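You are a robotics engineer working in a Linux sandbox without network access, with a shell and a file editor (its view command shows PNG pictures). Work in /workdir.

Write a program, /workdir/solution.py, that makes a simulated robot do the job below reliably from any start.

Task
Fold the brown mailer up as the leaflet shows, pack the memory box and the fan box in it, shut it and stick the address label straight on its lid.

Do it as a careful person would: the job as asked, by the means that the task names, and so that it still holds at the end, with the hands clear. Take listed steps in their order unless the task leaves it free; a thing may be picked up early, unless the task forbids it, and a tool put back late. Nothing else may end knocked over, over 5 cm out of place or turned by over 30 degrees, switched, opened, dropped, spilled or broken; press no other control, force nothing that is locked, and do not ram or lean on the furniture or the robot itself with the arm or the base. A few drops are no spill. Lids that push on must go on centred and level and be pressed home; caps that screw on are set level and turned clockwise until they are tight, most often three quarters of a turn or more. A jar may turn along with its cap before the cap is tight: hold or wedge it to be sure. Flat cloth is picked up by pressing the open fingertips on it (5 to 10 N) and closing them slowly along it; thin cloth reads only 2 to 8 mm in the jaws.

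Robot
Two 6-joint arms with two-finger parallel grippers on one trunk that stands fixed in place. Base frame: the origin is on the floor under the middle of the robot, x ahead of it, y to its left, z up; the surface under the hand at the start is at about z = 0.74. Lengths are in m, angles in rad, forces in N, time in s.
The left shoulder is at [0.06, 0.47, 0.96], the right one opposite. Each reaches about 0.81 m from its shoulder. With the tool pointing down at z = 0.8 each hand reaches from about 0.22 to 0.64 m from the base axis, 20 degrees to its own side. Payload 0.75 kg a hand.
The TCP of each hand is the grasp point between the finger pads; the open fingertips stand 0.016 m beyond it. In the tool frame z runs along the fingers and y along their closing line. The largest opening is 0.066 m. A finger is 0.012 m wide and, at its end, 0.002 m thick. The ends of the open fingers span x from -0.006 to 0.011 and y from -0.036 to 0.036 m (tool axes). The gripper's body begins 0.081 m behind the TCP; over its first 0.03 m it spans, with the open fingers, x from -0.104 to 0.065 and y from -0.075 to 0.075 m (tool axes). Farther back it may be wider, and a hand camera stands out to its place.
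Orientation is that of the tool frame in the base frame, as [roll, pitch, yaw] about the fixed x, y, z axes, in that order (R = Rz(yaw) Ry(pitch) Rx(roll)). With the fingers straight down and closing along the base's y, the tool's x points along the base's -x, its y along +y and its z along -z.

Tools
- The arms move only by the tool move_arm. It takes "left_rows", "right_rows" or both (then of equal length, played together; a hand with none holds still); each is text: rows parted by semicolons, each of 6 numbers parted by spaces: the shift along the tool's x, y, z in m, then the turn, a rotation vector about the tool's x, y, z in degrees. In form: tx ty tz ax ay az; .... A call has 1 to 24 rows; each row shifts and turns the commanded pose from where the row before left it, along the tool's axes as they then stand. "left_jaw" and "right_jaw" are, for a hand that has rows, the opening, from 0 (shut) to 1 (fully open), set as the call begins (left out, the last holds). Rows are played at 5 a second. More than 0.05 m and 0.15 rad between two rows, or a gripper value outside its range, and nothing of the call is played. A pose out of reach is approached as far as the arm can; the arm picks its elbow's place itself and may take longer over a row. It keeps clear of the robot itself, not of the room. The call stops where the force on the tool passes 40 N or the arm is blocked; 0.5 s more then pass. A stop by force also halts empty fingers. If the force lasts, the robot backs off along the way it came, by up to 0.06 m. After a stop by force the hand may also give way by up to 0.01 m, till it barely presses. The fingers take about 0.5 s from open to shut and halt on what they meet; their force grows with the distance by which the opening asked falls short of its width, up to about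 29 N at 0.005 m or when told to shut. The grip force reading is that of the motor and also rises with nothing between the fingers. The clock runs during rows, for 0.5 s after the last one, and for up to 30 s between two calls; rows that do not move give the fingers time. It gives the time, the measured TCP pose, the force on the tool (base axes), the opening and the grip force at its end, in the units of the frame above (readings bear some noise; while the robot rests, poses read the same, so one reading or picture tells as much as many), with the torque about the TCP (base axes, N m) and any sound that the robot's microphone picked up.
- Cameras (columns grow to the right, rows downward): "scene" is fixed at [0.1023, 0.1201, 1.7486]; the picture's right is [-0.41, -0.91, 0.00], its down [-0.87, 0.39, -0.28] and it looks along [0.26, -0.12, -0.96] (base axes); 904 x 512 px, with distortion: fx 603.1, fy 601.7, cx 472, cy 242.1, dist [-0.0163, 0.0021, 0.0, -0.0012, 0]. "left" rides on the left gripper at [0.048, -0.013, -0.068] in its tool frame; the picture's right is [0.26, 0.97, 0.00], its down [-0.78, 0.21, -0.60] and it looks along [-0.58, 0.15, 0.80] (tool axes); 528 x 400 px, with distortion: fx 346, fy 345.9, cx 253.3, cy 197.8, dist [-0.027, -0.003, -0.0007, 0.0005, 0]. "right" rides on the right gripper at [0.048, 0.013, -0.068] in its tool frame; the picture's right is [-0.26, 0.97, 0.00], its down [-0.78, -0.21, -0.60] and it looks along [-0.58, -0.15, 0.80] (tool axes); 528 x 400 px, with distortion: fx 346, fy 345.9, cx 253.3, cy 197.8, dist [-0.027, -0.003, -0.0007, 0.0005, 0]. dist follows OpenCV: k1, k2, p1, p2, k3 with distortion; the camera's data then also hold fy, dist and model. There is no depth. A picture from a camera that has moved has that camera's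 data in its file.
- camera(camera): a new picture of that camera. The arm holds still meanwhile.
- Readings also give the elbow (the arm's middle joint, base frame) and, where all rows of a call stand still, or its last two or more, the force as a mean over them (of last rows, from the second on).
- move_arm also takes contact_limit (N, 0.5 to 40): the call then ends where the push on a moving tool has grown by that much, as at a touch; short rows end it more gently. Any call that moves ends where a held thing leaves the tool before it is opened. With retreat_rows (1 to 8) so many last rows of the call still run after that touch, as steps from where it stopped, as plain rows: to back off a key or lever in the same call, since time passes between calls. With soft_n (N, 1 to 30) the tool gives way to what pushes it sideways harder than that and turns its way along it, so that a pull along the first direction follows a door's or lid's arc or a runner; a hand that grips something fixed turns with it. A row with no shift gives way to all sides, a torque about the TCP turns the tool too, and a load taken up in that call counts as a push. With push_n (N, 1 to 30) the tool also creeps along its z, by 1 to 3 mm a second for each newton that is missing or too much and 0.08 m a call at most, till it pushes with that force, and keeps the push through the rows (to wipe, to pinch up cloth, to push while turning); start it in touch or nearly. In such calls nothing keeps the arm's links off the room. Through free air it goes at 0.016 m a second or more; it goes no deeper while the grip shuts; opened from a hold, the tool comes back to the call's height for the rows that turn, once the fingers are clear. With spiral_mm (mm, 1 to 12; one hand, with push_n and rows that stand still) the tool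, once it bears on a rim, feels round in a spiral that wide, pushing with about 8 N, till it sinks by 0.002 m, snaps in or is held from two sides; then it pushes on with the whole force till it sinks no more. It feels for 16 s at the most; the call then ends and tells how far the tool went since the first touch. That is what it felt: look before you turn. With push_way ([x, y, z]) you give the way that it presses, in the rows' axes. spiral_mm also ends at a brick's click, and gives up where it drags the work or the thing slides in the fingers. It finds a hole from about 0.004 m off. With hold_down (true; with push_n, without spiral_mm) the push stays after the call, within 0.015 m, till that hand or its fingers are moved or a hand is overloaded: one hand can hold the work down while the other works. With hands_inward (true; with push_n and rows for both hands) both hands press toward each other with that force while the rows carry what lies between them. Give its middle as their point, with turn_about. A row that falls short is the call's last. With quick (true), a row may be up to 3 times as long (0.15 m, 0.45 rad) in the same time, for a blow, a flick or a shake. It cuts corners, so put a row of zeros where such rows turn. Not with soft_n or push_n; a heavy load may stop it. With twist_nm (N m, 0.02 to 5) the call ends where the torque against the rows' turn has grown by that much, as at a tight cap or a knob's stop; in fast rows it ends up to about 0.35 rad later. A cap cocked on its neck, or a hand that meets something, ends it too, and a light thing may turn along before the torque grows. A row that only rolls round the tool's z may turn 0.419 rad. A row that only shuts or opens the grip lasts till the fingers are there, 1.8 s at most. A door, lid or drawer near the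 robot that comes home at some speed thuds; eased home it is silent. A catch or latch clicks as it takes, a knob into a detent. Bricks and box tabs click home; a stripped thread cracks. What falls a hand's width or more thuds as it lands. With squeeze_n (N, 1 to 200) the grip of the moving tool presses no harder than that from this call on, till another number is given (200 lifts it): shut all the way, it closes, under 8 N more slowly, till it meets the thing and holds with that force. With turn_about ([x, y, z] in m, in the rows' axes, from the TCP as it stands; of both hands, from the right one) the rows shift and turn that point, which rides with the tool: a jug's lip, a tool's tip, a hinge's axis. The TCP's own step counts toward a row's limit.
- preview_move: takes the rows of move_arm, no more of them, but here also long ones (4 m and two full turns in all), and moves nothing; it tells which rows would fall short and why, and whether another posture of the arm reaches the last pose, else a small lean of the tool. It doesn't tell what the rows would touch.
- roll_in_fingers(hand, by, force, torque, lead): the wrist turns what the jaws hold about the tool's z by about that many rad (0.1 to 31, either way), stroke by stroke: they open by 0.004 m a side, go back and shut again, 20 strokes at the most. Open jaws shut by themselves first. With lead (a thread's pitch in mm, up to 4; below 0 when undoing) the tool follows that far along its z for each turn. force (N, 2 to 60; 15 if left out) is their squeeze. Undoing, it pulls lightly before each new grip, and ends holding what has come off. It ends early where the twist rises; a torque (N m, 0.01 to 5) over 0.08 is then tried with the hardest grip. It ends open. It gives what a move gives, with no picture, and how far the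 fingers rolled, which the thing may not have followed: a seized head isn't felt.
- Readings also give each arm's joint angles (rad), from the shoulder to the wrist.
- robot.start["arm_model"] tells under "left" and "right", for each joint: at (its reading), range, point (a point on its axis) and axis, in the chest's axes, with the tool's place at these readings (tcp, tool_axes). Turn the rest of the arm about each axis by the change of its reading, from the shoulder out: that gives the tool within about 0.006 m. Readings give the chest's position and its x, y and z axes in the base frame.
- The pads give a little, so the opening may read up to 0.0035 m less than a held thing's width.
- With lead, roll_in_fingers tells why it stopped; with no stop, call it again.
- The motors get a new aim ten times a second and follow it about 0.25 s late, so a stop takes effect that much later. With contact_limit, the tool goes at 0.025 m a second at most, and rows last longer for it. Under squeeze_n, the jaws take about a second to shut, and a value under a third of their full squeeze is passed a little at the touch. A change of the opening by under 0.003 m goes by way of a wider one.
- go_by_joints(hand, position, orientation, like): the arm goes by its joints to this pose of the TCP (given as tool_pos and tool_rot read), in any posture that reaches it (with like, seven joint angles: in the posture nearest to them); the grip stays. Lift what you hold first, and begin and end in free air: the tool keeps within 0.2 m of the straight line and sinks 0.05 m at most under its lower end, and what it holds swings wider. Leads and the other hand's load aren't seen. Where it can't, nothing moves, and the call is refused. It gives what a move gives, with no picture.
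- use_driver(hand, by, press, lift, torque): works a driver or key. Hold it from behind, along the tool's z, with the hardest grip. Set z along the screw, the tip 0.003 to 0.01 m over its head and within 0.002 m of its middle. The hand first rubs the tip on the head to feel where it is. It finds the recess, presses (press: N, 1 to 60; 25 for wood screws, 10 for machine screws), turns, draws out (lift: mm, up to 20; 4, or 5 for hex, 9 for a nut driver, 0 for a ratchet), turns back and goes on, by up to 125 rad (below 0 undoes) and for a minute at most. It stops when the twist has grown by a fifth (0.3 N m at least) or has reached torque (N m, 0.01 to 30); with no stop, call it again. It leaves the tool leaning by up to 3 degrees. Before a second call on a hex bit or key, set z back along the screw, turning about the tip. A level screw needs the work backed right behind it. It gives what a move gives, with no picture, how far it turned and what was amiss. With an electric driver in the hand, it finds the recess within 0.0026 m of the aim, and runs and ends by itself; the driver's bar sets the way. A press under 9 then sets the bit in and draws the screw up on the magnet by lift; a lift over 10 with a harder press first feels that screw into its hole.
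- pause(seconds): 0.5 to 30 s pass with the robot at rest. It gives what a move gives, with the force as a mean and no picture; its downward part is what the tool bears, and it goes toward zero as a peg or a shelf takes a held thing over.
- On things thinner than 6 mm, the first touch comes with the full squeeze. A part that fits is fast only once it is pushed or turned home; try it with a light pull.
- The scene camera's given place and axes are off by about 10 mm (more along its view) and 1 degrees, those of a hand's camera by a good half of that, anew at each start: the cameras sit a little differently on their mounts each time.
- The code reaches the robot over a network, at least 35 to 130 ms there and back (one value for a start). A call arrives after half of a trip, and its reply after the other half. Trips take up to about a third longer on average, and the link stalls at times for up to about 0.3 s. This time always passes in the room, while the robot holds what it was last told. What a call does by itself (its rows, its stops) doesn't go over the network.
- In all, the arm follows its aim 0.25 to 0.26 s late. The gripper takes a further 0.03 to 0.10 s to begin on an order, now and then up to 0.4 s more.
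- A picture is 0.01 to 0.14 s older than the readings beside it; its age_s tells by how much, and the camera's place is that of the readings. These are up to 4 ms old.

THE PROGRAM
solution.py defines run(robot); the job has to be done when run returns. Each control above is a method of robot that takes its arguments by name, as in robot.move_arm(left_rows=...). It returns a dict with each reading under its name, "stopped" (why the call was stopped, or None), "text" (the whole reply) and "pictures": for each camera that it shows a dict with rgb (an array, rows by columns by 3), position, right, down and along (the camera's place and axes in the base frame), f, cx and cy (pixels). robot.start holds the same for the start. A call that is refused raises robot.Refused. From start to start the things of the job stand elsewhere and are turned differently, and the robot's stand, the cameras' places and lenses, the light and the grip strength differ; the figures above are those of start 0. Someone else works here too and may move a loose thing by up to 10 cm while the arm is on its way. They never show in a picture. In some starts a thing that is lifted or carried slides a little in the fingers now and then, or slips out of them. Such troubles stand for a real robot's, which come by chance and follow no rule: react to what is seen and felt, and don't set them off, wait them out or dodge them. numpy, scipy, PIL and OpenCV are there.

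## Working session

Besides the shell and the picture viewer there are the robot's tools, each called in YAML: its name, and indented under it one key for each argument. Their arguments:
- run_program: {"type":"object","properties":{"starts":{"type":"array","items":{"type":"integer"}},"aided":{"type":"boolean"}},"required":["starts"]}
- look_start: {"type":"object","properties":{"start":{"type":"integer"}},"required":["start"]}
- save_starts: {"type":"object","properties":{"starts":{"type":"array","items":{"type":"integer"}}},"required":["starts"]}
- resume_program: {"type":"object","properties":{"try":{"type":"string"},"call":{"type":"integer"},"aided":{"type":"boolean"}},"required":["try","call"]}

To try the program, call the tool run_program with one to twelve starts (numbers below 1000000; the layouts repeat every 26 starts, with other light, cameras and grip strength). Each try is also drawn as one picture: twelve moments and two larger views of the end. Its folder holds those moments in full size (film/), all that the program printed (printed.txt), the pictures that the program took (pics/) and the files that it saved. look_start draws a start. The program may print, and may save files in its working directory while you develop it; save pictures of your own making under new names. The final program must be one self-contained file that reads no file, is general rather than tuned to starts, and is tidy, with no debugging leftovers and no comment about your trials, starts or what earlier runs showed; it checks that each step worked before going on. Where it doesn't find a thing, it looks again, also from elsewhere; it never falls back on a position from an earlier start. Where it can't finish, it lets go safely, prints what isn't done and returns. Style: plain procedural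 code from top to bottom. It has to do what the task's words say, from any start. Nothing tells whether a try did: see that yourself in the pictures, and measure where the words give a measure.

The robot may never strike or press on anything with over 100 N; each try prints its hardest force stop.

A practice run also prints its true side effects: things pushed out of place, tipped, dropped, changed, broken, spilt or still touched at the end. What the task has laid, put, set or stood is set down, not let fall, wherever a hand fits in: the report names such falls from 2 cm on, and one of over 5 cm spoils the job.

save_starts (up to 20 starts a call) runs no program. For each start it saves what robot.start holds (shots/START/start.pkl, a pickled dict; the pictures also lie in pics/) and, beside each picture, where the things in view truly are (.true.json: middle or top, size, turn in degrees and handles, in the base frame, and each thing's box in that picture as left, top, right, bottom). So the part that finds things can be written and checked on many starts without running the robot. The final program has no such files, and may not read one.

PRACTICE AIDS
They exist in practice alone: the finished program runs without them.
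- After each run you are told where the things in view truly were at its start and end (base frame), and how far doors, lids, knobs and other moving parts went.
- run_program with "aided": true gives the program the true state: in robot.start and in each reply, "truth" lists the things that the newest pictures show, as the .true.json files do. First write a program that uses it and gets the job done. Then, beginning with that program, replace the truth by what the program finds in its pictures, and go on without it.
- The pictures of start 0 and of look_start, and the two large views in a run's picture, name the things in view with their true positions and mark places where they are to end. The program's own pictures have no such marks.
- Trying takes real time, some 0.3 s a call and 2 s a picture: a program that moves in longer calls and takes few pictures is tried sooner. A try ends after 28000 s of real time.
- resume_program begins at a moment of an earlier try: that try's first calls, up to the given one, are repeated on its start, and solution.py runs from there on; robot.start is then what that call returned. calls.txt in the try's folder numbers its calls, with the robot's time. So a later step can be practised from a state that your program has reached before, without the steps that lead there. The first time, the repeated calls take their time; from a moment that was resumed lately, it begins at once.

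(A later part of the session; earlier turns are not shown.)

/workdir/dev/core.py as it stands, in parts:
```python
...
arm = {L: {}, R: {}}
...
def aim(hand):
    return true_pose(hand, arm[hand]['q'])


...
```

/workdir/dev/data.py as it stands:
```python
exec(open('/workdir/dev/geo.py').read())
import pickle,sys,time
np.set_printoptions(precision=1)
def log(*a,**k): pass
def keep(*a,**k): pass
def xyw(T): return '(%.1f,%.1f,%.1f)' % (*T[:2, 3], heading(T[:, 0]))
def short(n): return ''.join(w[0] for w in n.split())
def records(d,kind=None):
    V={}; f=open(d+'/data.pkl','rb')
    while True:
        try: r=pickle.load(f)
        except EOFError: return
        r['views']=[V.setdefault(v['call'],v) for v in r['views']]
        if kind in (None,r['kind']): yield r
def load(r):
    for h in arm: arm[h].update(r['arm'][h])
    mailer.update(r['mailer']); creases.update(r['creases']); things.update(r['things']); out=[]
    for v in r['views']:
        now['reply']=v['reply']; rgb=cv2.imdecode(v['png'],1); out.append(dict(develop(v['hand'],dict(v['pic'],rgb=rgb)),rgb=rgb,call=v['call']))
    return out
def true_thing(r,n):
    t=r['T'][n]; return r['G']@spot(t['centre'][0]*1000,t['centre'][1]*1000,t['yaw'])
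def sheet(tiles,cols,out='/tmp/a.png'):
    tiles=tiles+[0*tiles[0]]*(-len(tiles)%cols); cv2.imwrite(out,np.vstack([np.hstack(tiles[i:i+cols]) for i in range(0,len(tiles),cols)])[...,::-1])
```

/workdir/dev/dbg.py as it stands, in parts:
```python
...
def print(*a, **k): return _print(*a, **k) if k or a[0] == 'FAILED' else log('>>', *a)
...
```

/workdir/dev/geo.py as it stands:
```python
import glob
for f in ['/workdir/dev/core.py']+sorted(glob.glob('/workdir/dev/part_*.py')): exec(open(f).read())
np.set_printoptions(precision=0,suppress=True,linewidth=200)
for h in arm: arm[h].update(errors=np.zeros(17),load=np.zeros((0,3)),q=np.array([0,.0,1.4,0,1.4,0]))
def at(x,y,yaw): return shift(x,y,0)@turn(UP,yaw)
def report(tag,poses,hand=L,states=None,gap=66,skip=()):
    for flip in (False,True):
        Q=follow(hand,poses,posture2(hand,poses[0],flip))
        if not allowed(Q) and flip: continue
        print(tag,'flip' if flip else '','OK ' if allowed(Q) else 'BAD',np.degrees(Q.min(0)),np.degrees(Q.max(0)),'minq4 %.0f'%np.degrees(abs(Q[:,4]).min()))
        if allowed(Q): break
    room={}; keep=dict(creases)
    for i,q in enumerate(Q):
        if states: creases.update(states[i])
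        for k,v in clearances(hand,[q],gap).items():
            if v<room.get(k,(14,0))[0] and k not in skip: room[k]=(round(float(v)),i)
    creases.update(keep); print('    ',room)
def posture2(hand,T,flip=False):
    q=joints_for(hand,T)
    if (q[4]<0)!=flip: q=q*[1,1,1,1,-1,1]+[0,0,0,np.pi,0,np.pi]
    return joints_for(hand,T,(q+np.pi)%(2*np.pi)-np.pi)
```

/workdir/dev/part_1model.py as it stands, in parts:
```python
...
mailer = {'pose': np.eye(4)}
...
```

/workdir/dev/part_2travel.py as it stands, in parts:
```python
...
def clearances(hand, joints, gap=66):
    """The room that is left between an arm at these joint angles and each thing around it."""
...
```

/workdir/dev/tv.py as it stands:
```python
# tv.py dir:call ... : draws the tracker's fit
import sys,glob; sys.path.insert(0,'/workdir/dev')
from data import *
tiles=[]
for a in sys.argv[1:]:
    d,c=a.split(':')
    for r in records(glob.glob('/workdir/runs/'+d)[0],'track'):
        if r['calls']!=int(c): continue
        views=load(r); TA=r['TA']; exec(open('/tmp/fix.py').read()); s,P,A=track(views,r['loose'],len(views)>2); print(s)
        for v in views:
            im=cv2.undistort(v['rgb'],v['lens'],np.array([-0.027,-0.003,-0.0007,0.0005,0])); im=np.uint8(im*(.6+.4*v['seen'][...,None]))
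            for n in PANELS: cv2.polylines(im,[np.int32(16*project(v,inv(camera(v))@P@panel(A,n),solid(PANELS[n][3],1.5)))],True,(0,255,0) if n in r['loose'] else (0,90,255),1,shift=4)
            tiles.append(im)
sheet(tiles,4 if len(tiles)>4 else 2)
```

```bash
cd /workdir && python3 dev/tv.py 071_start155:390 071_start155:404 2>&1 | tail -5
```

```text
0.8407079646017699
0.7313054499366286
```

```bash
cd /workdir && for d in runs/071* ; do echo "${d#runs/} "; sed -n '/MARK fold_left_ears/,/MARK fold_left_side/p' $d/log.txt | grep -E "curled|upright|top l|narrow|forked|pinched|drawn|!!" | head -11 | sed -E "s/ *#[0-9]+ //; s/\{'stopped': 'stopped in row ([0-9]+) .*held.*/HELD\1/; s/l\([^)]*\)//; s/ *!! [0-9]+ //; s/l[fb]e=[0-9]+ ?//g; s/\{'heard': //" | tr '\n' '|' | cut -c1-520; echo; done; sed -n 1,45p dev/part_1model.py
```

```text
071_start132 

071_start133 
curled e(2,1,1)F(0,-3,4)w3.0 lt=58|upright e(9,1,-1)F(-2,3,-3)w37.0 lo=90 lt=36 li=24|top e(-0,2,2)F(0,1,6)w37.5 lo=86 lt=76 li=42|narrow e(-1,2,2)F(-0,1,3)w23.4 lo=89 lt=96 li=55|forked e(0,3,1)F(-0,1,5)w38.0|pinched e(4,1,0)F(4,-4,3)w19.4 M(1,-2,-0)t0 lt=83 li=84|drawn e(5,2,7)F(5,-6,28)w19.8 M(1,-2,-0)t0|pinched e(-1,1,0)F(-0,4,-3)w8.6 M(0,-3,1)t1 lt=71 li=109|'click, click'}|drawn e(1,1,7)F(2,-5,24)w8.9 M(0,-3,1)t0 lt=81 li=100|

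071_start134 
curled e(-0,1,2)F(-2,-4,6)w2.3 lt=54 li=14|upright e(8,-0,-0)F(-2,2,-3)w37.9 b=85 lo=90 lt=32 li=27|top e(0,1,2)F(-0,0,6)w38.1 lo=86 lt=70 li=47|HELD4|narrow e(-1,5,8)F(-0,1,7)w21.0 lt=89 li=57|forked e(-0,5,6)F(1,0,4)w38.1|pinched e(2,4,4)F(3,-5,2)w8.1 lo=90 lt=68 li=112|'click, click'}|drawn e(2,4,9)F(2,-2,23)w9.2 lt=80 li=100|

071_start135 
curled e(-1,-0,1)F(-1,-3,6)w2.1 lt=55|upright e(7,-1,-1)F(-2,-1,-3)w37.8 lo=90 lt=34 li=27|top e(1,1,2)F(2,-1,7)w38.3 lo=86 lt=74 li=47|HELD4|narrow e(-0,5,7)F(0,0,6)w20.8 lt=81 li=68|forked e(-0,5,5)F(1,1,4)w38.3|pinched e(1,4,4)F(4,-7,3)w8.0 lo=90 lt=70 li=111|'click, click'}|drawn e(2,5,9)F(3,-5,24)w8.7 M(3,1,-0)t0 lt=81 li=99|

071_start138 
curled e(1,3,2)F(-2,-3,6)w2.7 lt=54|upright e(8,1,-0)F(-1,2,-4)w37.9 lo=90 li=26|top e(1,2,2)F(0,1,6)w38.1 lo=87 lt=73 li=46|narrow e(2,4,1)F(-0,2,5)w24.3 lt=80 li=70|forked e(1,1,1)F(1,2,5)w38.4|pinched e(1,0,-0)F(3,-4,1)w8.2 lo=90 lt=70 li=110|drawn e(2,1,4)F(2,-3,22)w8.9 lt=78 li=102|pinched e(1,-1,-0)F(-0,1,-0)w8.4|'click, click'}|drawn e(2,0,5)F(2,-4,24)w8.5|

071_start139 
curled e(-0,1,2)F(-1,-4,7)w2.1 f=84 lt=54 li=12|upright e(9,-0,-0)F(-2,2,-3)w37.8 lo=90 lt=35 li=27|top e(1,2,2)F(1,-0,7)w38.2 lo=86 lt=73 li=46|narrow e(0,2,2)F(0,-1,6)w21.6 lo=89 lt=86 li=68|forked e(0,2,0)F(-1,-0,4)w38.0 li=64|pinched e(0,1,-1)F(2,-5,2)w8.0 lt=70 li=110|'click, click'}|drawn e(1,1,3)F(2,-2,19)w9.0 lt=81 li=100|

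071_start146 
curled e(-0,2,2)F(-1,-1,6)w2.4 lt=54|upright e(9,1,1)F(-1,3,-3)w38.0 lo=90 li=27|top e(1,3,2)F(1,-1,7)w38.1 lo=84 lt=69 li=48|HELD4|narrow e(0,5,6)F(-1,2,4)w19.8 lo=90 lt=89 li=64|forked e(0,4,4)F(0,-0,4)w37.9 lt=94 li=55|pinched e(-0,4,4)F(0,-1,1)w8.6 b=87 lt=71 li=109|'click, click'}|drawn e(1,4,7)F(1,1,17)w8.7 lt=81 li=100|

071_start147 
curled e(-1,1,1)F(-1,-4,5)w2.4 lt=63|upright e(7,1,-0)F(-2,2,-4)w38.0 lo=90 lt=38 li=21|top e(-1,2,2)F(1,1,6)w38.2 f=83 lo=86 lt=79 li=38|narrow e(-1,4,4)F(-0,3,7)w21.9 lt=91 li=61|forked e(-0,1,1)F(-1,-1,4)w38.0 lo=89|pinched e(-1,0,0)F(1,-3,-0)w8.2 b=87 lt=71 li=109|'click, click'}|drawn e(-0,1,3)F(2,-4,20)w9.4 lt=81 li=99|

071_start150 
curled e(0,0,1)F(-1,-3,6)w2.2 f=82 lt=55|upright e(6,-1,0)F(-1,-1,-2)w37.7 b=85 lo=90 lt=33 li=24|top e(0,2,2)F(1,-1,8)w38.0 lo=86 lt=75 li=46|narrow e(-0,3,2)F(-1,2,5)w21.2 lt=83 li=71|forked e(1,2,1)F(-1,2,4)w38.3|pinched e(0,-0,-1)F(2,-7,3)w8.3 lo=90 lt=70 li=110|'click, click'}|drawn e(1,0,3)F(2,-3,19)w9.0 lt=81 li=100|

071_start152 
curled e(0,3,3)F(-1,-1,6)w3.1 f=83 lt=46 li=22|upright e(7,2,0)F(-2,3,-3)w37.6 b=86 lo=90 lt=28 li=30|top e(2,3,2)F(1,0,6)w37.7 lt=73 li=51|HELD5|narrow e(-0,5,9)F(2,-1,4)w23.9 lt=78 li=64|forked e(0,5,9)F(1,-1,4)w38.3 lt=82|pinched e(-1,5,8)F(2,-3,3)w8.3 lt=69 li=111|'click, click'}|drawn e(1,5,11)F(2,2,19)w9.1 lt=80 li=100|

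071_start153 
curled e(-0,2,2)F(-1,-2,5)w2.3 lt=54 li=16|upright e(8,-0,-0)F(0,-1,-3)w37.8 lo=89 li=28|top e(1,2,3)F(2,-0,8)w37.9 lo=85 lt=68 li=51|narrow e(1,2,0)F(-1,2,3)w20.4 lo=89 lt=81 li=75|forked e(2,1,1)F(-0,-1,5)w37.4 li=70|pinched e(2,0,-0)F(2,-4,3)w8.3 b=87 lt=70 li=110|'click, click'}|drawn e(2,1,3)F(3,-1,21)w9.1 lt=80 li=100|

071_start155 
curled e(-1,0,2)F(0,-2,6)w2.6 f=81 lt=52 li=17|upright e(8,1,-1)F(-2,2,-3)w38.0 lo=90 lt=33 li=29|top e(3,1,2)F(2,-0,9)w38.4 lt=61 li=67|HELD4|narrow e(0,4,5)F(1,-1,4)w18.9 lt=70 li=87|forked e(0,5,6)F(1,1,4)w38.1 lt=66|pinched e(2,3,4)F(5,-6,1)w8.2 li=112|drawn e(3,4,7)F(2,2,18)w8.4|pinched e(2,3,5)F(1,-1,0)w8.4 li=116|drawn e(3,3,6)F(3,-4,19)w8.6|{'stopped': 'stopped in row 8 (left hand): the force on the tool passed its limit at 41 N (the readings are from after the '}|



# ---------------------------------------------------------------- the mailer

def both_halves(half):
    return half + [(-u, v) for u, v in half[::-1]]


# Each panel: the panel it hangs on, a point of its crease, the way it leads out, its outline on the flat blank.
PANELS = {
    'floor': (None, (0, 0), 0, both_halves([(93.3, -56.5), (93.3, 56.5)])),
    'front': ('floor', (0, -56.5), -90,
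              both_halves([(3, -114.3), (8.3, -117.8), (10.8, -124.5), (90, -124.5), (90, -56.5)])),
    'back': ('floor', (0, 56.5), 90, both_halves([(90, 56.5), (90, 124.7)])),
    'lid': ('back', (0, 124.7), 90, both_halves([(82, 124.7), (82, 234)])),
    'tuck': ('lid', (0, 234), 90,
             both_halves([(77.2, 234), (77.2, 277), (75.7, 284), (71.5, 290.5), (65, 294.8), (58, 296.3)]))}
for side, sign in SIDE.items():
    ear = [(90, 59.5), (139.5, 59.5), (142.5, 62.5), (142.5, 106.4), (118, 120.6), (90, 122.5)]
    for name, parent, outline in (
            ('front ear', 'front', [(u, -v) for u, v in ear[::-1]]),
            ('back ear', 'back', ear),
            ('outer', 'floor', [(93.3, -58), (161.3, -58), (161.3, 58), (93.3, 58)]),
            ('top', side + ' outer', [(161.3, -54), (168.1, -53.7), (168.1, 53.7), (161.3, 54)]),
            ('inner', side + ' top', [(168.1, -53.7), (234, -50.8), (234, 50.8), (168.1, 53.7)]),
            ('wing', 'lid', [(82, 127), (92, 128.6), (102, 133), (112.1, 140.4), (122.1, 150.4), (133.5, 164),
                             (141.5, 175), (141.5, 207.3), (82, 228.4)])):
        PANELS[side + ' ' + name] = (parent, (sign * outline[0][0], 0), 90 - 90 * sign,
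                                     [(sign * u, v) for u, v in outline[::sign]])
SLABS = {name: solid(outline, 0, 3) for name, (*_, outline) in PANELS.items()}
FLAT = dict.fromkeys(PANELS, 0.)


@lru_cache(maxsize=999)
def crease(name, angle):
    _, point, out, _ = PANELS[name]
    return turn((sin(out), -cos(out), 0), angle, (*point, 1.5))


def panel(angles, name):
    """Takes points of the flat blank to where they lie in the mailer's frame with the creases at these angles."""
    parent = PANELS[name][0]
    return np.eye(4) if parent is None else panel(angles, parent) @ crease(name, angles[name])
```

View /tmp/a.png

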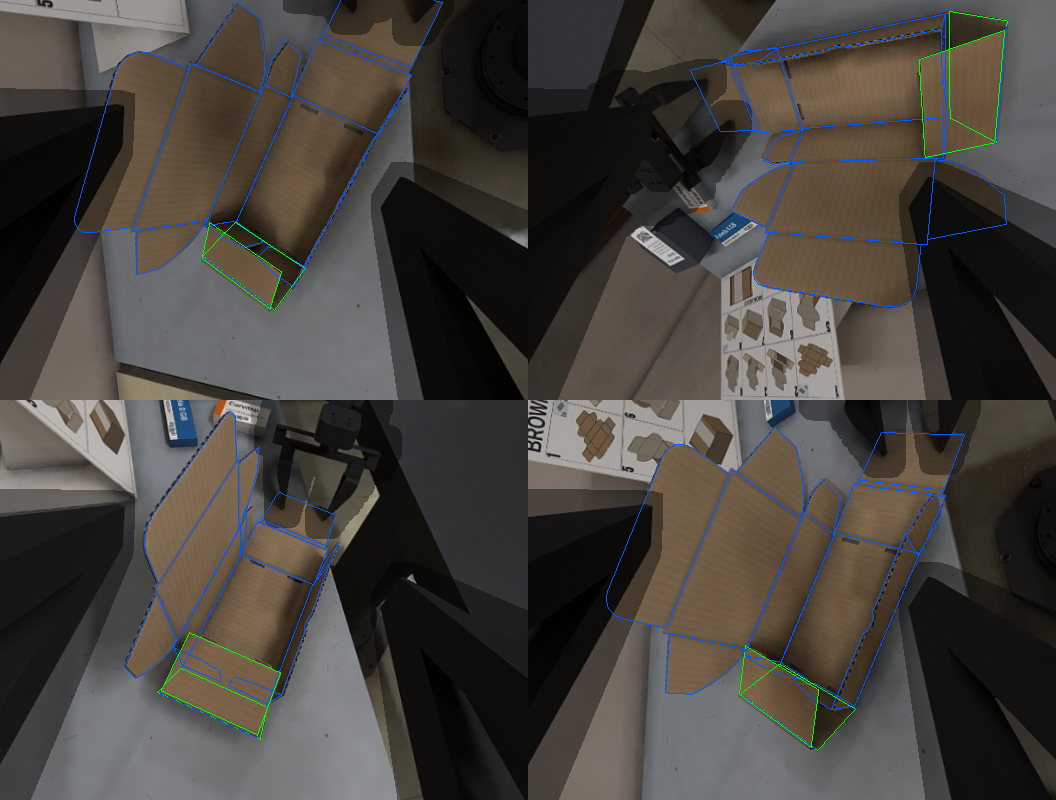

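```bash
cd /workdir && cat dev/part_7shut.py; sed -n '/MARK pack/,$p' runs/071_start152/log.txt | cut -c1-200 | head -42
```

```text
# ---------------------------------------------------------------- packing

LEAN = 9


def in_tray(name):
    """The boxes lie one on the other in the middle, where the wings and the tuck flap pass them."""
    return mailer['pose'] @ shift(0, -4, 3 + (name != now['lower box']) * SHAPES[now['lower box']][:, 2].max())


def overhang(name):
    """How far a box reaches out of the room that is meant for it."""
    return (np.abs(apply(inv(in_tray(name)) @ things[name], SHAPES[name]))[:, :2] - (73.5, 34)).max()


def fetch(name):
    """Brings a box to where the left hand can take it for packing, or at least nearer to that."""
    def nearer(place):
        return apart(place, MIDDLE) < apart(things[name], MIDDLE) - 50

    for suits, hand in product((lambda place: packing_hold(name, place) is not None, nearer), (R, L)):
        if shift_box(hand, name, suits):
            return
    raise Failed('no hand reaches the ' + name)


def lower_in(name, hold):
    """The hand comes down ahead of the folded wing and leans away from the upright lid."""
    end = turn(UP, 0 if hold[0, 0] > 0 else 180)
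    place = above(in_tray(name), 4) @ turn((1, 0, 0), LEAN, (0, -24, 0))
    bring_box(L, name, SLANTS[0], hold, place @ shift(0, -12, 92 - place[2, 3]) @ end, exactly=True)
    move(L, place @ shift(0, 0, 70 - place[2, 3]) @ end @ hold, step=8)
    set_down(L, name, hold, place @ end)
    move(L, behind(aim(L), 35))
    note(name, in_tray(name) @ end)


def straighten(name):
    hold = turn((1, 0, 0), LEAN) @ tool((0, 0, 9), 0)
    T = min(things[name], things[name] @ turn(UP, 180), key=lambda pose: askew(pose, mailer['pose'])) @ hold
    travel(L, behind(T, 80), np.ptp(SHAPES[name][:, 1]) + 11)
    move(L, T, step=10)
    grip(L, 0)
    settle(L, above(in_tray(name) @ inv(T @ inv(hold)) @ where(L), 4))
    grip(L, width(L) + 8)
    move(L, behind(aim(L), 80), step=15)
    note(name, in_tray(name) @ hold @ inv(T) @ things[name])


def pack():
    bring_tray(PACKING)
    order = sorted(BOXES, key=lambda name: packing_hold(name, things[name]) is None)
    now['lower box'] = order[0]
    for name in order:
        while overhang(name) > 0:
            bring_tray(PACKING)
            with attempt():
                if overhang(name) < 30:
                    straighten(name)
                elif packing_hold(name, things[name]) is None:
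                    fetch(name)
                    continue
                elif locate(L, name) and (hold := packing_hold(name, things[name])) is not None:
                    lower_in(name, hold)
            look()
            locate(L, name)
        del obstacles[name]


# ---------------------------------------------------------------- shutting the lid

def bend(name, holds, angle, seconds):
    """Takes a flap of the upright lid between the pads, in the best of these ways, and turns it about its crease."""
    def poses(hold, first, last):
        return [mailer['pose'] @ T for T in folding(name, hold, {**creases, name: first}, {name: last})]

    hold = max(holds, key=lambda hold: ease(L, poses(hold, 0, angle)[::3], 3, [name]))
    log(name, 'ease %.0f' % ease(L, poses(hold, 0, angle)[::3], 3, [name]), '%.0f' % heading(hold[:, 2]))
    path, rest = poses(hold, creases[name], angle), 0.64 * (angle - 10)
    travel(L, behind(path[0], 55), 40, path)
    move(L, path[0], step=12)
    grip(L, 0)
    move(L, *path)
    tell(name + ' bent', [L])
    wait(seconds)
    move(L, *poses(hold, angle, rest))
    grip(L, 16)
    move(L, behind(aim(L), 55))
    creases[name] = rest


def crease_wing(side):
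    """One open finger pushes the wing round; then the jaws pinch it against the lid."""
    def at(u, v):
        toward = 90 + s * np.interp(u, (70, 125), (90, 120))
        tilt = np.interp(u, (45, 125), (62, 40 if side == L else 70))
        return lid @ tool((s * u, v, 128), toward, tilt, toward) @ shift(0, s * 33, 0)

    s, name = SIDE[side], side + ' wing'
    lid = placed('lid') @ inv(panel({**FLAT, 'back': 90}, 'lid'))
    path = [at(82 + 46 * cos(a) + 4 * sin(a), 56.5 - 46 * sin(a) + 6 * cos(a))
            for a in np.linspace(min(creases[name], 90) - 20, 90, 11)] + [at(u, 14.5) for u in (70, 55, 37)]
    travel(L, behind(path[0], 40), 66, path)
    move(L, *path, step=12)
    grip(L, 20)
    tell(name, [L])
    wait(8)
    move(L, at(50, 14.5), step=5)
    grip(L, 66)
    move(L, behind(aim(L), 85), step=10)
    creases[name] = 95


def fold_wing(side, held):
    """The fresh crease is broken in the grip, as a push hard enough for that would turn the tray."""
    s, name = SIDE[side], side + ' wing'
    with attempt(name):
        hold_down(held)
        if creases[name] < 20:
            bend(name, [bite(s * 120, 194, -90 - s * slant, up) for slant in (20, 40, 60) for up in (1, -1)], 65, 1)
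        crease_wing(side)


def fold_right_wing():
    while creases['right wing'] < 88:
        turn_right_side_out()
        fold_wing(R, ON_LEFT_WALL)


def hold_beside_lid():
    """The right fingers have to bear on the wall and yet stay out of the wing's way."""
    for _ in range(3):
        let_up()
        hold_down(BY_RIGHT_WALL)
        look()
        if abs(apply(inv(mailer['pose']), where(R)[:3, 3])[0] - BY_RIGHT_WALL[0]) < 3.5:
            return
    raise Failed('the right hand does not come to lie on the wall')


FORK = 50
SHUT = dict.fromkeys(('back', 'lid', 'tuck', 'left wing', 'right wing'), 90.)


def on_tuck(lid, tuck, reach):
    tip = apply(panel({**creases, 'back': 88, 'lid': lid + 2, 'tuck': tuck}, 'tuck'), (-20, 234 + reach, 0))
    lean = max(-10, lid - np.degrees(np.arccos((reach * sin(tuck) + 2) / FORK)))
    return mailer['pose'] @ tool(tip, 180, lean, 90) @ shift(0, FORK / 2, 0)


def on_lid(lid, lean):
    tip = apply(panel({**creases, 'back': 90, 'lid': lid}, 'lid'), (-20, 191, 0))
    return mailer['pose'] @ tool(tip, 180, lean, 90) @ shift(0, -FORK / 2, 0)


def lid_angle():
    return creases['lid'] + creases['back'] - 90


def lower_lid():
    """The open fingers straddle the fold: one keeps the tuck flap bent in while the other presses the lid down."""
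    stages = np.maximum([(-20, creases['tuck'] - 8, 33), (10, 75, 33), (16, 92, 36), (28, 104, 42), (45, 112, 42),
                         (55, 113, 42), (65, 109, 42)], (lid_angle(), 0, 0))
    travel(L, above(on_tuck(*stages[0]), 30), FORK, [on_tuck(*stage) for stage in stages])
    for first, last in zip(stages, stages[1:]):
        move(L, *[on_tuck(*stage) for stage in np.linspace(first, last, 6)], step=12)
        if apart(where(L), on_tuck(*last)) > 17:
            raise Failed('the lid sticks')
        if last[0] > 40:
            settle(L, on_tuck(*last), 3)
        tell(fmt(last), [L])
    move(L, on_lid(68, 14), step=3, angle=3)
    tell('on lid', [L])


def press_lid():
    move(L, on_lid(80, 0), on_lid(91, -10), step=3, angle=3)
    bear(L, 8)
    tell('down', [L])
    wait(8)
    let_up()
    move(L, above(aim(L), 40), step=5, press=0 * UP)
    creases.update(SHUT)


def is_shut():
    return lid_angle() > 74


def shut():
    while not is_shut():
        if lid_angle() < 25:
            fold_right_wing()
            bring_tray(SHUTTING)
        if creases['left wing'] < 88:
            fold_wing(L, ON_RIGHT_WALL)
        elif creases['tuck'] < 45 and lid_angle() < 25:
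            with attempt('tuck'):
                hold_down(ON_RIGHT_WALL)
                bend('tuck', [bite(-56, 277, toward, up) for toward in (-20, -32, -45) for up in (1, -1)], 100, 7)
        else:
            with attempt('lid', 'tuck'):
                if lid_angle() < 62:
                    hold_beside_lid()
                    lower_lid()
                else:
                    travel(L, above(on_lid(62, 14), 15), FORK)
                press_lid()
    creases.update(SHUT)
MARK pack 594 clock 1227 cpu 63 pics 87
#606 look 0.84 0.8s moved (-2.0,0.1,0.7) err (-0.3,-0.5,0.1)t0 
  #614 held r(84,-6,70)e(1,0,-8)F(-10,3,16)w60.8 M(1,31,12)t1 l=22 rt=90 ri=90
left wing ease 26 -30
  #618 left wing bent l(-102,37,141)e(-4,2,-0)F(-3,6,-3)w0.0 M(2,31,12)t3 lw=56 rt=94 ri=86
  !! 625 {'stopped': 'stopped in row 2 (left hand): the held thing left the tool; the commanded pose is now the measured one'}
  #626 left wing l(-37,60,129)e(-0,1,1)F(-1,1,0)w20.4 M(3,30,13)t2 l=9 lw=161
#639 look 0.86 1.3s moved (6.7,30.9,12.3) err (1.6,0.5,0.4)t0 b=89/91 l=20/17 lw=95 
#657 look 0.74 0.9s moved (0.1,30.0,0.8) err (0.2,-0.0,0.2)t0 lw=94/90 rw=94/84 
>> Trying again: the side wall is not in the hand
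#670 look 0.83 0.8s moved (-0.7,-61.6,29.2) err (0.2,-0.4,0.4)t0 lw=95/90 rw=94/84 
  !! 673 {'stopped': 'stopped in row 4 (left hand): the force on the tool passed its limit at 52 N (the readings are from after the '}
>> Trying again: stopped in row 4 (left hand): the force on the tool passed its limit at 52 N (the readings are from after the stop); the commanded pose is now the measured one
#683 look 0.69 0.8s moved (-2.8,-48.9,25.7) err (0.6,0.4,0.0)t0 lw=94/90 rw=94/85 
#689 look 0.71 7.2s moved (-2.9,-49.4,25.6) err (0.4,-0.1,-0.0)t0 l=24/24 rw=94/85 
  !! 691 {'stopped': 'stopped in row 4 (left hand): the force on the tool passed its limit at 65 N (the readings are from after the '}
>> Trying again: stopped in row 4 (left hand): the force on the tool passed its limit at 65 N (the readings are from after the stop); the commanded pose is now the measured one
#701 look 0.85 0.9s moved (-2.6,22.5,-4.2) err (0.5,-0.4,-0.2)t0 l=48/50 lw=95/90 rw=94/89 
  !! 703 {'stopped': 'stopped in row 4 (left hand): the force on the tool passed its limit at 57 N (the readings are from after the '}
>> Trying again: stopped in row 4 (left hand): the force on the tool passed its limit at 57 N (the readings are from after the stop); the commanded pose is now the measured one
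#714 look 0.75 0.9s moved (7.5,-5.3,2.9) err (-0.6,-1.5,-0.3)t0 t=-0/-5 lw=95/90 rw=94/89 
  !! 717 {'stopped': 'stopped in row 4 (left hand): the force on the tool passed its limit at 50 N (the readings are from after the '}
>> Trying again: stopped in row 4 (left hand): the force on the tool passed its limit at 50 N (the readings are from after the stop); the commanded pose is now the measured one
#727 look 0.82 0.9s moved (5.0,0.0,1.0) err (-0.5,-0.5,-0.3)t0 t=-0/-5 lw=95/90 rw=94/89 
  !! 729 {'stopped': 'stopped in row 4 (left hand): the force on the tool passed its limit at 58 N (the readings are from after the '}
>> Trying again: stopped in row 4 (left hand): the force on the tool passed its limit at 58 N (the readings are from after the stop); the commanded pose is now the measured one
#740 look 0.70 0.8s moved (10.2,-1.6,1.5) err (0.6,-0.8,0.1)t0 t=-1/-5 lw=95/90 rw=94/89 
#747 look 0.75 5.5s moved (9.9,-1.6,1.5) err (0.3,-0.8,0.2)t0 l=52/55 lw=95/90 rw=94/89 
  !! 749 {'stopped': 'stopped in row 4 (left hand): the force on the tool passed its limit at 58 N (the readings are from after the '}
>> Trying again: stopped in row 4 (left hand): the force on the tool passed its limit at 58 N (the readings are from after the stop); the commanded pose is now the measured one
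#759 look 0.73 0.8s moved (9.3,0.7,1.7) err (-1.0,0.2,-0.1)t0 t=-0/-6 lw=95/89 rw=94/89 
         ~~~~^^
  File "solution.py", line 2016, in shut
    bring_tray(SHUTTING)
    ~~~~~~~~~~^^^^^^^^^^
  File "solution.py", line 1357, in bring_tray
    with attempt('floor'):
         ~~~~~~~^^^^^^^^^
    return next(self.gen)
  File "solution.py", line 964, in attempt
    raise Failed('it did not work in several tries')
```

```bash
cd /workdir && sed -n '/MARK fold_right_side/,/MARK pack/p' runs/071_start152/log.txt | cut -c1-170 | head -30; grep -n "table" runs/071_start152/log.txt | head -2;  sed -n '604,616p' runs/071_start152/calls.txt | cut -c1-160; cat dev/part_2travel.py
```

```text
MARK fold_right_side 464 clock 992 cpu 57 pics 69
right wing ease 25 -130
  #468 right wing bent l(100,36,141)e(2,-2,-1)F(-3,7,-0)w2.2 M(2,2,0)t0 rw=63
  #475 right wing l(37,60,130)e(0,-2,2)F(2,-1,-1)w17.9 M(2,2,0)t0 rw=163
#486 look 0.77 0.4s moved (0.6,1.3,0.5) err (-1.1,-0.8,0.1)t0 rw=94/94 
MARK fold_right_wing 487 clock 1045 cpu 58 pics 71
#505 look 0.87 0.8s moved (-3.8,0.3,0.6) err (0.2,-1.1,-0.0)t0 
  #508 seen memory box 0.86 (312.0,18.5,149.5) err (-0.9,0.2,-0.1) z8 t0
  #511 seen memory box 0.64 off(2.0,0.0,-0.0) err (1.1,0.2,-0.1) z8 t0
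  #516 took memory box l(317,-255,5)e(-1,-1,-1)F(9,3,0)w44.6 rw=94
  #520 seen memory box 0.41 off(0.0,0.0,-0.0) err (2.4,0.8,-0.9) z99 t9
  #524 set memory box l(0,-4,19)e(-1,1,2)F(-1,-2,2)w44.6
#533 look 0.82 0.8s moved (-0.7,-5.7,0.8) err (-0.4,-0.4,0.8)t0 
  #536 seen memory box 0.69 (440.2,405.2,-69.4) err (-0.8,0.6,-0.0) z11 t0
  #540 seen fan box 0.82 (321.0,-152.0,-1.5) err (0.9,-1.0,-0.1) z11 t0
  #544 seen fan box 0.85 off(0.0,0.0,-0.0) err (0.9,-1.0,-0.1) z11 t0
  #549 took fan box r(478,-302,6)e(0,-0,-3)F(1,-2,-0)w50.3
  #557 set fan box r(304,-251,6)e(-0,-1,-1)F(7,-7,2)w50.3
  #563 seen fan box 0.92 (310.0,30.0,89.5) err (-0.1,-0.6,-0.1) z11 t0
  #566 seen fan box 0.77 off(0.0,2.0,0.0) err (-0.1,1.4,-0.1) z11 t0
  #571 took fan box l(304,-251,9)e(-1,0,3)F(8,0,1)w50.4
  #576 seen fan box 0.52 off(4.0,4.0,2.0) err (5.8,5.1,2.0) z98 t9
  #580 set fan box l(1,-4,35)e(0,0,2)F(0,-1,3)w50.4
#590 look 0.80 0.4s moved (-0.2,-0.2,-0.1) err (-0.2,0.3,-0.3)t0 
  #593 seen fan box 0.79 (436.6,401.4,-70.1) err (0.7,-0.6,-0.7) z31 t0
MARK pack 594 clock 1227 cpu 63 pics 87
2:table 0.69 (490.0,120.0,-1.0)
604 1247.4 s move_arm
605 1248.5 s pause
606 1248.5 s camera
607 1252.6 s move_arm
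608 1253.8 s go_by_joints
609 1256.0 s move_arm
610 1257.2 s move_arm
611 1258.0 s move_arm
612 1258.8 s move_arm
613 1259.7 s move_arm
614 1260.9 s move_arm
615 1264.2 s move_arm
616 1265.8 s move_arm


# ---------------------------------------------------------------- keeping clear

def skin(*spans):
    grid = np.stack(np.meshgrid(*[np.linspace(a, b, (b - a) // 17 + 2) for a, b in spans]), -1).reshape(-1, 3)
    return grid[np.any([np.isin(grid[:, i], span) for i, span in enumerate(spans)], axis=0)]


FINGER = np.array([(a * (5.2 + 0.34 * d), b * (2.3 + 0.26 * d), -d)
                   for d in np.linspace(0, 77, 8) for a in (-1, 0, 1) for b in (0, 1)])
HOUSING = np.vstack([skin((-18, 12), (-75, 75), (-127, -98)), skin((25, 62), (-31, 31), (-117, -83)),
                     skin((-119, -30), (-25, 25), (-157, -112)), skin((-33, 27), (-40, 40), (-240, -127))])
TUBE = solid(oblong(-22, 22, -25, 25), *range(-300, 1, 20))
PLATFORM_EDGE, PLATFORM_TOP = 175, 93


def arm_points(hand, q, gap):
    T = true_pose(hand, q)
    finger = FINGER + (0, gap / 2, 0)
    wrist = apply(T, (0, 0, -HAND - TIP[2, 3]))
    fore = about_z(SIDE[hand] * q[0]) @ about_y(q[1] + q[2])
    return np.vstack([apply(T, np.vstack([finger, finger * (1, -1, 1), HOUSING, arm[hand]['load']])), wrist + TUBE @ fore.T])


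def hull(points):
    return np.unique(ConvexHull(points).equations.round(5), axis=0)


def outside(points, planes):
    """How far points lie outside a convex body."""
    return (planes[:, :3] @ points.T + planes[:, 3:]).max(0)


BODIES = {name: hull(slab) for name, slab in SLABS.items()}

# Until they are found, the hands keep out of all the room where these can be; beyond the table's left end they stay high.
obstacles = {'leaflet': hull(np.r_[solid(oblong(460, 900, -420, 200), 0), solid(oblong(595, 900, -420, 200), 270)]),
             'wall': hull(solid(oblong(690, 1000, -900, 900), -100, 900)),
             'beyond': hull(solid(oblong(380, 900, 600, 900), 0, 120))}


def off_own_arm(hand, q, points):
    """How far a hand stays from its arm's base and upper link."""
    points = points[:-len(TUBE)] - SHOULDER[hand]
    link = (about_z(SIDE[hand] * q[0]) @ about_y(q[1]))[:, 2]
    return min(np.linalg.norm(points - np.outer(np.clip(points @ link, 0, 300), link), axis=1).min() - 60,
               np.linalg.norm(np.maximum(points, (-np.inf, -np.inf, 0)), axis=1).min() - 95)


def clearances(hand, joints, gap=66):
    """The room that is left between an arm at these joint angles and each thing around it."""
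    shapes = [arm_points(hand, q, gap) for q in joints]
    points = np.vstack(shapes)
    other = cKDTree(arm_points(OTHER[hand], arm[OTHER[hand]]['q'], 66))
    room = {'table': points[:, 2].min(),
            'platform': np.hypot(np.maximum(points[:, 0] - PLATFORM_EDGE, 0),
                                 np.maximum(points[:, 2] - PLATFORM_TOP, 0)).min() - 12,
            'own arm': min(off_own_arm(hand, q, shape) for q, shape in zip(joints, shapes)),
            'other arm': other.query(points[::3], distance_upper_bound=70)[0].min() - 35}
    points = points[points[:, 2] < max(300, room['table'] + 1)]
    for name, planes in obstacles.items():
        room[name] = outside(points, planes).min()
    for name, planes in BODIES.items():
        room[name] = outside(points, planes @ inv(placed(name))).min() + 1.5
    return room


def ease(hand, poses, gap=66, touched=()):
    """The least of all margins, in degrees or mm, with which a hand goes through these poses."""
    joints = follow(hand, poses, posture(hand, *poses))
    if slack(joints) < 0:
        return slack(joints) - 100
    rooms = clearances(hand, joints, gap)
    return min(slack(joints), 3 * rooms.pop('table') + 25, *(rooms[name] for name in rooms if name not in touched))


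def span(first, last):
    return np.abs((last - first) * [4, 4, 3, 2, 2, 1]).max()


def squared(waypoints):
    """The same way, but the wrist bends through straight while the other joints stand still."""
    way = [waypoints[0]]
    for a, b in zip(waypoints, waypoints[1:]):
        if a[4] * b[4] < 0:
            straight = a + (b - a) * a[4] / (a[4] - b[4])
            way += [straight + np.eye(6)[4] * 0.2 * np.sign(q[4]) for q in (a, b)]
        if span(a, b) > 1e-3 or len(way) == 1:
            way.append(b)
    return way


def clear_way(hand, waypoints, margin):
    waypoints = squared(waypoints)
    joints = np.vstack([np.linspace(a, b, int(span(a, b) / 0.1) + 2) for a, b in zip(waypoints, waypoints[1:])])
    return allowed(joints) and all(room >= margin[name] for part in (joints[::4], joints)
                                   for name, room in clearances(hand, part).items())


def ways_out(hand, q):
    """Chains of joint angles that lead from a pose back along the fingers, then up and toward the shoulder."""
    chains = []
    for back in (0, 70):
        P = true_pose(hand, q) @ shift(0, 0, -back)
        for height, draw in [(0, 0)] + [(h, d) for h in (70, 130, 200, 280, 340) for d in (0, 0.2, 0.4)]:
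            if draw or height == 0 or height > P[2, 3]:
                over = make(draw * (SHOULDER[hand] - P[:3, 3]) * (1, 1, 0) + max(0, height - P[2, 3]) * UP) @ P
                chain = np.clip(follow(hand, [P, over], q), LOW + 0.05, HIGH - 0.05)
                if chain[:, 2].min() > min(q[2] - 0.03, 1):
                    chains.append([q, *chain])
    return chains


def find_way(hand, start, goal, wanted=18):
    """Waypoints that keep the wanted room; where there are none, less will do, and at last the hand may brush the card."""
    margin = {name: min(wanted if name in PANELS else abs(wanted), room - 3)
              for name, room in clearances(hand, [start, goal]).items()}
    chains = ways_out(hand, start), ways_out(hand, goal)
    is_clear = lru_cache(maxsize=None)(lambda end, i: clear_way(hand, chains[end][i], margin))
    ways = sorted(((a + b[::-1], i, j) for i, a in enumerate(chains[0]) for j, b in enumerate(chains[1])),
                  key=lambda way: sum(map(span, way[0], way[0][1:])))
    open_ways = []
    for way, i, j in ways:
        if is_clear(0, i) and is_clear(1, j):
            open_ways.append(way)
            if (len(open_ways) < 60 or len(open_ways) % 7 == 0) and clear_way(hand, way[2:4], margin):
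                return way
    for way in open_ways[::5]:
        for lean in (-0.3, -0.7):
            high = [np.r_[q[0], lean, 1.7, q[3:]] for q in way[2:4]]
            if clear_way(hand, [way[2], *high, way[3]], margin):
                return way[:3] + high + way[3:]
    if wanted > (0 if min(clearances(hand, [goal]).values()) > 25 else 6):
        return find_way(hand, start, goal, wanted - 12)
    raise Failed('the %s hand finds no free way' % hand)


def travel(hand, T, jaw=None, ahead=()):
    """Brings a hand through free air to a pose, over or around what stands in the way."""
    if not arm[hand]['exact']:
        reset(hand, arm[hand]['q'])
    goal = posture(hand, T, *ahead)
    for _ in range(3):
        way = squared(find_way(hand, arm[hand]['q'], goal))
        for _, (first, *rest) in groupby(way, lambda q: q[4] > 0):
            if first is not way[0]:
                reset(hand, first)
            play({hand: np.array(rest or [first])}, None if jaw is None else {hand: jaw}, {hand: 0 * UP})
        if span(arm[hand]['q'], goal) < 0.1:
            return
    raise Failed('the %s wrist does not turn over' % hand)


PARKED = {L: tool((320, 500, 230), 180), R: tool((310, -360, 200), 200)}


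def park(hand):
    if span(arm[hand]['q'], posture(hand, PARKED[hand])) > 0.2:
        travel(hand, PARKED[hand])


def back_off(hand):
    """Lets go, and draws the fingers back as far as the arm allows."""
    arm[hand]['load'] = np.zeros((0, 3))
    for _ in range(2):
        with suppress(Failed):
            arm[hand]['q'] = np.clip(arm[hand]['q'], LOW + 0.02, HIGH - 0.02)
            move(hand, aim(hand), aim(hand), jaw=width(hand) + 18, press=0 * UP, squeeze_n=200)
            if apart(aim(hand), PARKED[hand]) > 30 and aim(hand)[2, 3] < 260:
                ways = [above(behind(aim(hand), back), up) for back, up in ((70, 10), (40, 30), (10, 50))]
                move(hand, max(ways, key=lambda T: min(ease(hand, [T], 66, PANELS), 3)), step=12)
            return
```

```bash
cd /workdir && cat dev/data.py; ls runs/071_start152 runs/071_start152/film | head -50 | tr '\n' ' '; cat > /tmp/r.py <<'E'
import sys; sys.path.insert(0,'/workdir/dev')
from data import *
for r in records('/workdir/runs/071_start152','track'):
    if r['calls']==606:
        v=load(r); mailer['pose']=r['found'][1]
        print(np.degrees(arm[R]['q']), aim(R)[:3,3], np.degrees(arm[L]['q']), aim(L)[:3,3], mailer['pose'][:3,3])
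        print({k:round(float(x)) for k,x in clearances(L,[arm[L]['q']]).items() if x<90})
E
python3 /tmp/r.py
```

```text
exec(open('/workdir/dev/geo.py').read())
import pickle,sys,time
np.set_printoptions(precision=1)
def log(*a,**k): pass
def keep(*a,**k): pass
def xyw(T): return '(%.1f,%.1f,%.1f)' % (*T[:2, 3], heading(T[:, 0]))
def short(n): return ''.join(w[0] for w in n.split())
def records(d,kind=None):
    V={}; f=open(d+'/data.pkl','rb')
    while True:
        try: r=pickle.load(f)
        except EOFError: return
        r['views']=[V.setdefault(v['call'],v) for v in r['views']]
        if kind in (None,r['kind']): yield r
def load(r):
    for h in arm: arm[h].update(r['arm'][h])
    mailer.update(r['mailer']); creases.update(r['creases']); things.update(r['things']); out=[]
    for v in r['views']:
        now['reply']=v['reply']; rgb=cv2.imdecode(v['png'],1); out.append(dict(develop(v['hand'],dict(v['pic'],rgb=rgb)),rgb=rgb,call=v['call']))
    return out
def true_thing(r,n):
    t=r['T'][n]; return r['G']@spot(t['centre'][0]*1000,t['centre'][1]*1000,t['yaw'])
def sheet(tiles,cols,out='/tmp/a.png'):
    tiles=tiles+[0*tiles[0]]*(-len(tiles)%cols); cv2.imwrite(out,np.vstack([np.hstack(tiles[i:i+cols]) for i in range(0,len(tiles),cols)])[...,::-1])
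runs/071_start152: calls.txt data.pkl film film.png log.txt pics printed.txt solution.py state_find_mailer.pkl state_find_things.pkl state_fold_back.pkl state_fold_front.pkl state_fold_left_ears.pkl state_fold_left_side.pkl state_fold_right_ears.pkl state_fold_right_side.pkl state_fold_right_wing.pkl state_make_room.pkl state_pack.pkl  runs/071_start152/film: 00_0s.png 01_53s.png 02_105s.png 03_149s.png 04_237s.png 05_376s.png 06_587s.png 07_764s.png 08_946s.png 09_1105s.png 10_1366s.png 11_1552s.png [ 24.8 -12.  123.6  -1.7  68.9   8.1] [ 310. -360.  200.] [ 22.7  22.   70.8  23.4 105.2  58.2] [400.5 230.7 274.8] [375.3 237.    0. ]
{'lid': 89, 'tuck': 31, 'left wing': 72}
```

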